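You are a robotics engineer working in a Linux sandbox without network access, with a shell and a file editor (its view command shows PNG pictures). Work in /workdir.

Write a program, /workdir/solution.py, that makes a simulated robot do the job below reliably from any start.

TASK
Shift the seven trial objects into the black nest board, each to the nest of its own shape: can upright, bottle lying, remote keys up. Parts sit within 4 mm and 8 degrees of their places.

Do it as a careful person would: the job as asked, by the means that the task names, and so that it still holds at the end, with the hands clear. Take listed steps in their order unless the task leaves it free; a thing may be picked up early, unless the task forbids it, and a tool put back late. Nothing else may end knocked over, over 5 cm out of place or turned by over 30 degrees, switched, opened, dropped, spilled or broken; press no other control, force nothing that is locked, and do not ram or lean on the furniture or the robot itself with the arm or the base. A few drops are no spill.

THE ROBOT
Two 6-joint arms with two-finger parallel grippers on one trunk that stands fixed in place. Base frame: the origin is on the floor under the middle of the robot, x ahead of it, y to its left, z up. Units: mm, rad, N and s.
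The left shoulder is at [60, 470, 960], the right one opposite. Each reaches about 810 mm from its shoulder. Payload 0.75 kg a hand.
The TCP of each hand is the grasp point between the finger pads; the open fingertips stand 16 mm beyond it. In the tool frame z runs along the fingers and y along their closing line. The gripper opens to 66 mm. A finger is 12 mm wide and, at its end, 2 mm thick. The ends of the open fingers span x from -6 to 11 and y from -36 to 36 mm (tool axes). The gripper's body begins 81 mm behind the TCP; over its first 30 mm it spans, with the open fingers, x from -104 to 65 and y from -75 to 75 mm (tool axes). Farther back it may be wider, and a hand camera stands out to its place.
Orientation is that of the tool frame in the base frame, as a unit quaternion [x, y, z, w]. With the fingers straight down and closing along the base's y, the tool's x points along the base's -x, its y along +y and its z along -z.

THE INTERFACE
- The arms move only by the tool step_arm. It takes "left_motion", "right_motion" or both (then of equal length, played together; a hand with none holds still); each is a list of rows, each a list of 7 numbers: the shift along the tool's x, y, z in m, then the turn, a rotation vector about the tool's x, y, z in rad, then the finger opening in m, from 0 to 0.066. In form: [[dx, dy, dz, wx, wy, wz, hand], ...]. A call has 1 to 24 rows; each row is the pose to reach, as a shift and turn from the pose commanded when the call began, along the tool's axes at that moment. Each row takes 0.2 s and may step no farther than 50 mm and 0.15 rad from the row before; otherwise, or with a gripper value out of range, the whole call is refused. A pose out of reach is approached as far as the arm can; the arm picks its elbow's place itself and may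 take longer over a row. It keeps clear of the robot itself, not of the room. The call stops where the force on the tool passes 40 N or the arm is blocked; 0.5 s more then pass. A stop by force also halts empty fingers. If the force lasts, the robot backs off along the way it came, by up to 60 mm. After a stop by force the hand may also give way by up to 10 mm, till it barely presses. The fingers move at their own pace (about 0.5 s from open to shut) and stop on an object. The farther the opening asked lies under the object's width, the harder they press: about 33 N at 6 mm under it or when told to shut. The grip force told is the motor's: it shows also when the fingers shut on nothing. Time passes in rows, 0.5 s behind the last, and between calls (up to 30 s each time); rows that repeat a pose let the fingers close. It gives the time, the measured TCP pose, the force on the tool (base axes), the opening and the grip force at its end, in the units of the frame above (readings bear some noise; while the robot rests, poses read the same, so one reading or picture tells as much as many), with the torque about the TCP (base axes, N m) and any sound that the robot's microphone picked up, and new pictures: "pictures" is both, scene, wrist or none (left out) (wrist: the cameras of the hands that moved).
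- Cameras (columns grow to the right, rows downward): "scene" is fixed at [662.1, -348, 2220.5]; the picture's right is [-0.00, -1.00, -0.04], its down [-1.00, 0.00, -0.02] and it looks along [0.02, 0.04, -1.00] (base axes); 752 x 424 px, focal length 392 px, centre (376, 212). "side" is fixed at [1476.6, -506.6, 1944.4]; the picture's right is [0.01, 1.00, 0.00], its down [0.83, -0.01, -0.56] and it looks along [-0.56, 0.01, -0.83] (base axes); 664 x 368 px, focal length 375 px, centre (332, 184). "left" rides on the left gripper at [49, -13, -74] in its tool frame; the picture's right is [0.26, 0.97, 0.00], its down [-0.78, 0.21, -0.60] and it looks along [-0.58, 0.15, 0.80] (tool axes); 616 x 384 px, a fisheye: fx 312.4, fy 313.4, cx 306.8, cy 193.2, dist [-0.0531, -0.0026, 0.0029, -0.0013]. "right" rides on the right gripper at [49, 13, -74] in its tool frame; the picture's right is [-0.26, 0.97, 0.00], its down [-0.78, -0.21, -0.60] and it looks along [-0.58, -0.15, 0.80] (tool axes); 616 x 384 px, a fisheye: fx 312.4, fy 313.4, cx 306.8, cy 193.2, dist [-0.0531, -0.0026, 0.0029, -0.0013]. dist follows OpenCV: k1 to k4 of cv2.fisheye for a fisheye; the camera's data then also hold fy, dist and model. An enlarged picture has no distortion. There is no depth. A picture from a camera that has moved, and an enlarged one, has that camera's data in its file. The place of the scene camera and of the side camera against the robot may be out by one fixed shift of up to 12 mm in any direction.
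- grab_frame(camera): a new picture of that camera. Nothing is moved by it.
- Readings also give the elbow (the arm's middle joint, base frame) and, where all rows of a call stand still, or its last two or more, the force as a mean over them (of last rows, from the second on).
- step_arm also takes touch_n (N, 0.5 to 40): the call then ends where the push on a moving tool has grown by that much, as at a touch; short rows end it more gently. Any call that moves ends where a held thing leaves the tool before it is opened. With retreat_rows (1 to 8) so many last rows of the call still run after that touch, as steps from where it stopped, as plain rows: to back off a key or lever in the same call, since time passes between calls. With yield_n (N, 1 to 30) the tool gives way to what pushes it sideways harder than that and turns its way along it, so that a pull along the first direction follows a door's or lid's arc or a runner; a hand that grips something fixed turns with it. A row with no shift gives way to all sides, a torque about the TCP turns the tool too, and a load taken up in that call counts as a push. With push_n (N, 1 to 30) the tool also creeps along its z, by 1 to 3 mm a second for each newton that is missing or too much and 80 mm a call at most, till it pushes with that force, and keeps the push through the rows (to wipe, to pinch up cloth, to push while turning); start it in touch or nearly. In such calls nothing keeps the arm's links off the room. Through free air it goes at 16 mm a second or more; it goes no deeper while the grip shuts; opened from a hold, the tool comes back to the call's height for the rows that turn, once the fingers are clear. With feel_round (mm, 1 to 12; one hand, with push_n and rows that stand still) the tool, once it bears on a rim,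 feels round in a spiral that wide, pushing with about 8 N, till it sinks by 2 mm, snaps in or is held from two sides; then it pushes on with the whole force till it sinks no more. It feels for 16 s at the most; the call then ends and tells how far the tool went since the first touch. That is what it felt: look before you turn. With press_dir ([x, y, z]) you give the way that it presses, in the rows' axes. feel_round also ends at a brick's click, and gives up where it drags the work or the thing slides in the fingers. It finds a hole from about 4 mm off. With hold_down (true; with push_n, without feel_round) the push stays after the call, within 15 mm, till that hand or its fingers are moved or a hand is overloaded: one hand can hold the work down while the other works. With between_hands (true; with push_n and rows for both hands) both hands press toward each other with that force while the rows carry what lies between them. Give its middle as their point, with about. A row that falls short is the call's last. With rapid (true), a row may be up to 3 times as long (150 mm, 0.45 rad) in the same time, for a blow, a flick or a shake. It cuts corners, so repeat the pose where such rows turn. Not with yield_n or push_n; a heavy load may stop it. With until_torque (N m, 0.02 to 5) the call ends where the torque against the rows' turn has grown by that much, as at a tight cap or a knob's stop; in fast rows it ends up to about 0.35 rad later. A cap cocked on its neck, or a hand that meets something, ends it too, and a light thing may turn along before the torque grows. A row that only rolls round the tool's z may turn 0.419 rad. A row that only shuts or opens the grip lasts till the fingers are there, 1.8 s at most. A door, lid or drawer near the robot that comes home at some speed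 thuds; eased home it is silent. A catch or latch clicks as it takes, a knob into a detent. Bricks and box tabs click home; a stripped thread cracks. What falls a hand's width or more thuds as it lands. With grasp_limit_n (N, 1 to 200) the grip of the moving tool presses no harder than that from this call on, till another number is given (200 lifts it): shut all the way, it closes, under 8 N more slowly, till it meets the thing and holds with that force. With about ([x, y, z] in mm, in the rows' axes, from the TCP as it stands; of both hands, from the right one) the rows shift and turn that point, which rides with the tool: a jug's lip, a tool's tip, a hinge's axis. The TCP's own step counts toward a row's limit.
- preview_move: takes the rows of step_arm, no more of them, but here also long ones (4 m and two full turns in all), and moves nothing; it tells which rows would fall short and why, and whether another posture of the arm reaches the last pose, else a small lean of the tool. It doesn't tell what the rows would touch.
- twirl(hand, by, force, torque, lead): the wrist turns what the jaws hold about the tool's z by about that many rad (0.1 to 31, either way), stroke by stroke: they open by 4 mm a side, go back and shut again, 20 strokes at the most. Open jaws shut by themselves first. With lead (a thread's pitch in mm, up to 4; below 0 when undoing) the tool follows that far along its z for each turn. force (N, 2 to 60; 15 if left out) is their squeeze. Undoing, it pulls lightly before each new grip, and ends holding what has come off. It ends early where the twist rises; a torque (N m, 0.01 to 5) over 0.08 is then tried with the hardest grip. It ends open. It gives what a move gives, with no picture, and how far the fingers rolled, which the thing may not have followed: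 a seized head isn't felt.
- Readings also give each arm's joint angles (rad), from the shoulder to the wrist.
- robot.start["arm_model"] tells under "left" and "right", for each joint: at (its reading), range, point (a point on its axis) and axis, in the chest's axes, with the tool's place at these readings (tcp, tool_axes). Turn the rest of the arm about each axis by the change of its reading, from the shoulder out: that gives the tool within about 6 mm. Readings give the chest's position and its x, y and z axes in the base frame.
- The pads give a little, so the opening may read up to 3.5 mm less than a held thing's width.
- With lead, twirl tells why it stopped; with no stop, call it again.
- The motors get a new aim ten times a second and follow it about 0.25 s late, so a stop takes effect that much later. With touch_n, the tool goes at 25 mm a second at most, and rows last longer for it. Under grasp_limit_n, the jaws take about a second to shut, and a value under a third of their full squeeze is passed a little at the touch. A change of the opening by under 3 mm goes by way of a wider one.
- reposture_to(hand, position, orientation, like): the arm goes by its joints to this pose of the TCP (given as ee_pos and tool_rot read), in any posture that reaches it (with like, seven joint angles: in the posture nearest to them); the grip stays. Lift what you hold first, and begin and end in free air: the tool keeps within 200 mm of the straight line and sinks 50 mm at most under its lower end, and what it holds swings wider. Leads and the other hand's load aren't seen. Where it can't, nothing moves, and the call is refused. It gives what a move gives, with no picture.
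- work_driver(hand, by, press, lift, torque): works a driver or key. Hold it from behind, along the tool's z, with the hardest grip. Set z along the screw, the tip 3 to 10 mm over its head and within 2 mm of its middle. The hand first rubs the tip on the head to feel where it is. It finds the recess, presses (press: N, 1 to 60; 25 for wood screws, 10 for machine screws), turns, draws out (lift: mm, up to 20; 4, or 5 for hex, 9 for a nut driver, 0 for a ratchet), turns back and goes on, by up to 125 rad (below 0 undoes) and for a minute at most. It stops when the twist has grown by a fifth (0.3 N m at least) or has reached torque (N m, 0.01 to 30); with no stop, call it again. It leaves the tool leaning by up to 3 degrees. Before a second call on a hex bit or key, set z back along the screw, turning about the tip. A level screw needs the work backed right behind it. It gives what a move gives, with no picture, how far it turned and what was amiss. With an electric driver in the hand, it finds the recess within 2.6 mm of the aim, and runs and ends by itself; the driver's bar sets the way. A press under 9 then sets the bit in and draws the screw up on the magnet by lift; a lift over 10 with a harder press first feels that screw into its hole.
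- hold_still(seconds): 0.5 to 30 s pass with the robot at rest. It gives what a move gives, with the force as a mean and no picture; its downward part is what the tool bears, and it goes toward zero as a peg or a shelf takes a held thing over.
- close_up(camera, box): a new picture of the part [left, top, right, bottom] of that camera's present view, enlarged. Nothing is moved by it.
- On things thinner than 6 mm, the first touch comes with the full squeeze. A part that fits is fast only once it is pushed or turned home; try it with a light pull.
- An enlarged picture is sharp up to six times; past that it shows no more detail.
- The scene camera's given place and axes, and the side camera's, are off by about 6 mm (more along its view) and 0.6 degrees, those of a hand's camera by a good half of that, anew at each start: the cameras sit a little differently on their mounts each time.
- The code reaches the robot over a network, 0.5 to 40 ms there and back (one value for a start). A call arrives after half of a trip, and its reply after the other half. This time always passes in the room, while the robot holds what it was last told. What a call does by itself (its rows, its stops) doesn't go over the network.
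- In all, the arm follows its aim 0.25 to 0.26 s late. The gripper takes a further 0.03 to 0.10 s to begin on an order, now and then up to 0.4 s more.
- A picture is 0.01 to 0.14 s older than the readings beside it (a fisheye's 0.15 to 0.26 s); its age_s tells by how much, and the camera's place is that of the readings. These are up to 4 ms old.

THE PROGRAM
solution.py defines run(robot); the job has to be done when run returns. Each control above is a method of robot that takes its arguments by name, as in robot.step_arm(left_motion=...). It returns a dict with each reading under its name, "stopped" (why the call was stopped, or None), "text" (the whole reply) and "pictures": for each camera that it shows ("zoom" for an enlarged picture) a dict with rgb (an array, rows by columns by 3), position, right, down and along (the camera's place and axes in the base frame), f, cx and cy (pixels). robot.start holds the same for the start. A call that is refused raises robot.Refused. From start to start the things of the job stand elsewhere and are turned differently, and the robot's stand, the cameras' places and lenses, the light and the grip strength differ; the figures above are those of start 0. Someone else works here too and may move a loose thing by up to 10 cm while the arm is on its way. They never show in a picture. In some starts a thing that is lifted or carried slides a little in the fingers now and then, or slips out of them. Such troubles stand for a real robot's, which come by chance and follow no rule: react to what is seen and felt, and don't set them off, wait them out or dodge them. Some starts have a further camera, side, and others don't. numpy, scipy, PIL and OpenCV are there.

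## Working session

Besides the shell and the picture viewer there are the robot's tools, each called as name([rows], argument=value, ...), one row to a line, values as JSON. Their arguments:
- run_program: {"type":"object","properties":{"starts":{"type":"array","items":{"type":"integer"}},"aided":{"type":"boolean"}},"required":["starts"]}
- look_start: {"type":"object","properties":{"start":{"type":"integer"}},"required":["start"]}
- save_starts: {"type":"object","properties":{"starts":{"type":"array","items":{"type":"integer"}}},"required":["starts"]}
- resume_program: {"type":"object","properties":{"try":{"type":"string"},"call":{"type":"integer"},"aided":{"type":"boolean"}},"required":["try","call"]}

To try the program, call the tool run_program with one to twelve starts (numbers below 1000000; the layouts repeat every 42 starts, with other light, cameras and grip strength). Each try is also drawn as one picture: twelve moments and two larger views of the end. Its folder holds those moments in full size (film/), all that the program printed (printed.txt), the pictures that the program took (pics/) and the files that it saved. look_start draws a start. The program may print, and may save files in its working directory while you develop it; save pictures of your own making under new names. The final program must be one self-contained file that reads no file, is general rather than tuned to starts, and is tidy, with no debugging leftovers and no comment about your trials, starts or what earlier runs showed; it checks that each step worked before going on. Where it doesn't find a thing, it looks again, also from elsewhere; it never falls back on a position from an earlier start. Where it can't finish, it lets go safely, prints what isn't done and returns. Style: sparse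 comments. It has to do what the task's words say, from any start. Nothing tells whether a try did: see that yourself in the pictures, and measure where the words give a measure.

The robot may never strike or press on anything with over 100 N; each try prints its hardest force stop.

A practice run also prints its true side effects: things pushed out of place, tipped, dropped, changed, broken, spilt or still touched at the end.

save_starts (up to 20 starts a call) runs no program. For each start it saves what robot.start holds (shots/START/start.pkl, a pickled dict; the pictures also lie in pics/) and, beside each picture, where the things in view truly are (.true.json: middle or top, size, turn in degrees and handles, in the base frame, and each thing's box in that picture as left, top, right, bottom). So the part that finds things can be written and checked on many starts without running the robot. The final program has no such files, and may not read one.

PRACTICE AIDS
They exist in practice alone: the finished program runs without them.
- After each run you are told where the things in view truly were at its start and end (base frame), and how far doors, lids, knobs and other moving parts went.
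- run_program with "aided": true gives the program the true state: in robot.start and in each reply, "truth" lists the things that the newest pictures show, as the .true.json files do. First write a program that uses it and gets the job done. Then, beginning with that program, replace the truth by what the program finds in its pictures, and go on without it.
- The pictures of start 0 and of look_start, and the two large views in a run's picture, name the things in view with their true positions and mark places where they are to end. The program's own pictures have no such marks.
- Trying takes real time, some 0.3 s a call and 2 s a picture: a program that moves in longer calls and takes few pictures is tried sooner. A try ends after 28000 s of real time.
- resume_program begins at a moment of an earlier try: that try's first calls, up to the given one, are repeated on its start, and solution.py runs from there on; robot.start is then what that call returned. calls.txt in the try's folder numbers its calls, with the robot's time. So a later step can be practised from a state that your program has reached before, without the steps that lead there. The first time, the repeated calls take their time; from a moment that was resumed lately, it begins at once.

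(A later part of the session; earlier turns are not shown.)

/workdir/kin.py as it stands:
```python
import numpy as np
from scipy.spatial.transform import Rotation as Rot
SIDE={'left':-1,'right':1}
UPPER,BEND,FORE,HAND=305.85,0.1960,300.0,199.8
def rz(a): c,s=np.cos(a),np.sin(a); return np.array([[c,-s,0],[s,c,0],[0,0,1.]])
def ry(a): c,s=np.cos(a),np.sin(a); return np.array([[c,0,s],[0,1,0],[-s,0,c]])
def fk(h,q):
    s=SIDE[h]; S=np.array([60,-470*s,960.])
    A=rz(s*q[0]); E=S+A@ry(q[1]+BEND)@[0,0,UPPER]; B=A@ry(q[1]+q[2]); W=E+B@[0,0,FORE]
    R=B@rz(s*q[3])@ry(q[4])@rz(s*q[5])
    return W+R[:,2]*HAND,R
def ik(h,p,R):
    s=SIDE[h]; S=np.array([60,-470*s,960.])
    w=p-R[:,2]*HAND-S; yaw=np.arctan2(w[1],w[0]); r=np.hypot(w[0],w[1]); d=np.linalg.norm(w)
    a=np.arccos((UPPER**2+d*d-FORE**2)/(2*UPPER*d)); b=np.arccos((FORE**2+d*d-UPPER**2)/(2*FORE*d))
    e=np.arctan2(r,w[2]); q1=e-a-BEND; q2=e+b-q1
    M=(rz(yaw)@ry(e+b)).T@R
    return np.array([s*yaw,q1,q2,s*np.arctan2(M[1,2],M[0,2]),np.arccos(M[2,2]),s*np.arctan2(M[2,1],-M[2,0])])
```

View /workdir/v/a.png

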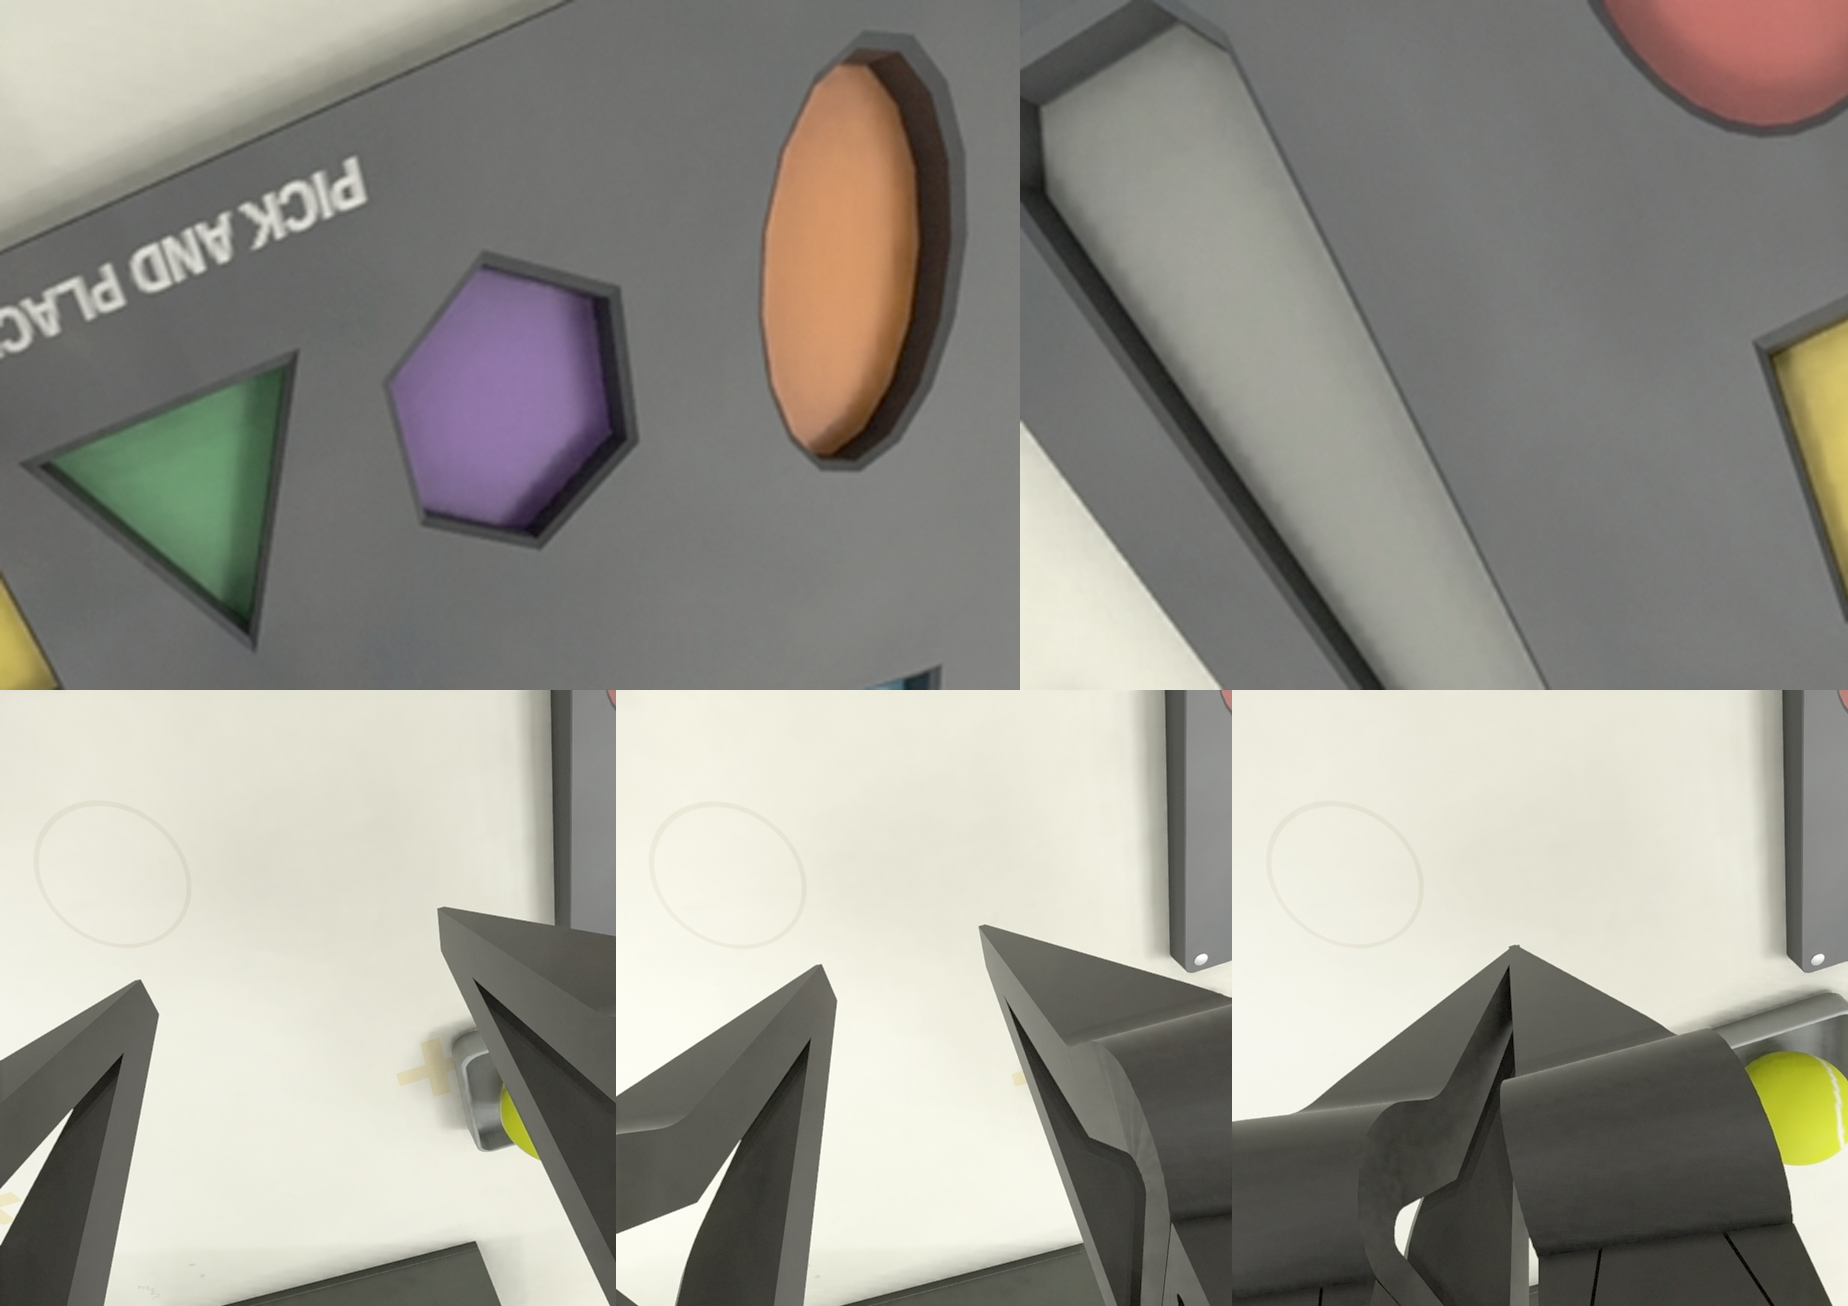

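```bash
cd /workdir; cat kin.py > solution.py; cat >> solution.py <<'E'
import pickle
LOG=[]
def grip_rot(yaw=0,tilt=0,lean=0):
    return rz(np.radians(yaw))@ry(np.pi)@ry(np.radians(tilt))@Rot.from_euler('x',lean,degrees=True).as_matrix()
class Arm:
    def __init__(s,robot,h):
        s.robot,s.h=robot,h
        s.q=np.array(robot.start['arm_model'][h]['at'])[[0,1,3,4,5,6]]; s.cmd=s.q.copy(); s.w=0.066
        s.lag=np.array([[-.004,-.012,-.011,-.006,-.006,-.005],[.004,.028,.011,.006,.006,.005]])
    def go(s,p,R,w=None,hold=1):
        if w is not None: s.w=w
        p=np.array(p,float); p0,R0=fk(s.h,s.q); v=Rot.from_matrix(R0.T@R).as_rotvec()
        n=int(max(1,np.ceil(np.linalg.norm(p-p0)/28),np.ceil(np.linalg.norm(v)/0.11)))
        qd=ik(s.h,p,R); 
        Q=[s.q+(qd-s.q)*k/n for k in range(n+1)]
        d=np.sign(qd-s.q)*(abs(qd-s.q)>0.002)
        lag=np.where(d>0,s.lag[0],np.where(d<0,s.lag[1],s.lag.mean(0)))
        C=[s.cmd]+[q-lag for q in Q[1:]]
        D=[]
        for a,b in zip(C,C[1:]):
            (pa,Ra),(pb,Rb)=fk(s.h,a),fk(s.h,b)
            m=int(max(1,np.ceil(np.linalg.norm(pa-pb)/45),np.ceil(Rot.from_matrix(Ra.T@Rb).magnitude()/0.14)))
            D+=[a+(b-a)*k/m for k in range(1,m+1)]
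        D+=[D[-1]]*hold; q0=s.q
        while D:
            pc,Rc=fk(s.h,s.cmd); rows=[]
            for q in D[:20]:
                a,A=fk(s.h,q); rows.append([*map(float,Rc.T@(a-pc)/1000),*map(float,Rot.from_matrix(Rc.T@A).as_rotvec()),s.w])
            r=s.robot.step_arm(**{s.h+'_motion':rows}); s.cmd=D[:20][-1]; D=D[20:]
            if r['stopped']: print(r['text'])
        s.q=np.array(r[s.h+'_joint angles'])[[0,1,3,4,5,6]]
        for j in range(6):
            if abs(s.q[j]-q0[j])>0.01 and d[j]: k=int(d[j]<0); s.lag[k,j]+=0.4*(s.q[j]-s.cmd[j]-s.lag[k,j])
        LOG.append(('move',dict(h=s.h,qd=qd,cmd=s.cmd,q0=q0,p=p),r))
        print(s.h,p,(np.array(r[s.h+'_ee_pos'])-p).round(1),((s.q-qd)*1000).round(),(s.lag*1000).round().astype(int).tolist())
def run(robot):
    s=robot.start; LOG.append(('start',None,s))
    A={h:Arm(robot,h) for h in SIDE}
    T={t['name']:np.array(t['centre']) for t in s['truth']}
    B=(T['peg board'] if 'peg board' in T else T['tennis ball']+[0,212,0])*[1,1,0]+[-165,-35,0]
    def zoom(cam,P,half,tag):
        c=s['pictures'][cam]; d=np.array(P)-c['position']; z=d@c['along']
        u=c['cx']+c['f']*(d@c['right'])/z; v=c['cy']+c['f']*(d@c['down'])/z; k=half*c['f']/z
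        H,W=c['rgb'].shape[:2]
        LOG.append((tag,None,robot.close_up(camera=cam,box=[int(max(0,u-k)),int(max(0,v-k)),int(min(W,u+k)),int(min(H,v+k))])))
    def snap(h,tag,box=[130,0,486,260]): LOG.append((tag,dict(h=h,q=A[h].q,w=A[h].w),robot.close_up(camera=h,box=box)))
    A['right'].go([250,-560,1000],grip_rot(-20)); A['left'].go([250,520,1000],grip_rot(20))
    for cam in ('scene','side'):
        if cam in s['pictures']: zoom(cam,B+[0,150,760],310,cam)
    rng=np.random.default_rng(int(s['pictures']['scene']['f']*10))
    big=s['pictures']['scene']['f']>500
    for h in ('right','left'):
        a=A[h]; k=0
        while k<(14 if big else 4):
            if h=='right': p=B+[rng.uniform(-40,70),rng.uniform(-110,130),rng.uniform(860,930)]
            else: p=B+[rng.uniform(-60,110),rng.uniform(120,380),rng.uniform(905,960)]
            R=grip_rot(rng.uniform(-130,130) if h=='right' else rng.uniform(-130,30),rng.uniform(-25,25))
            with np.errstate(all='ignore'): q=ik(h,p,R)
            if not(np.isfinite(q).all() and q[2]>0.5 and abs(q[5])<2.8 and q[1]<1.1): continue
            if k==0: a.go(p+[0,0,60],R)
            a.go(p,R); snap(h,'wrist'); k+=1
            if k%4==0 and big:
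                a.go(p+[0,0,-8],R); a.go(p+[2,0,-8],R); a.go(p+[0,2,-8],R); snap(h,'wrist')
        if h=='right': a.go([330,B[1]-330,950],grip_rot(0)); a.go([380,B[1]-330,860],grip_rot(0,10))
        else: a.go([300,B[1]+330,950],grip_rot(-30)); a.go([B[0]-10,B[1]+360,900],grip_rot(-45,10))
        for w in (0.066,0.03):
            a.go(*fk(h,a.q),w=w,hold=4); snap(h,'finger',[150,60,470,300])
        a.go([250,-560*SIDE[h],1000],grip_rot(0),w=0.066)
    pickle.dump(LOG,open('log.pkl','wb'))
E
```

```text
(no output)
```

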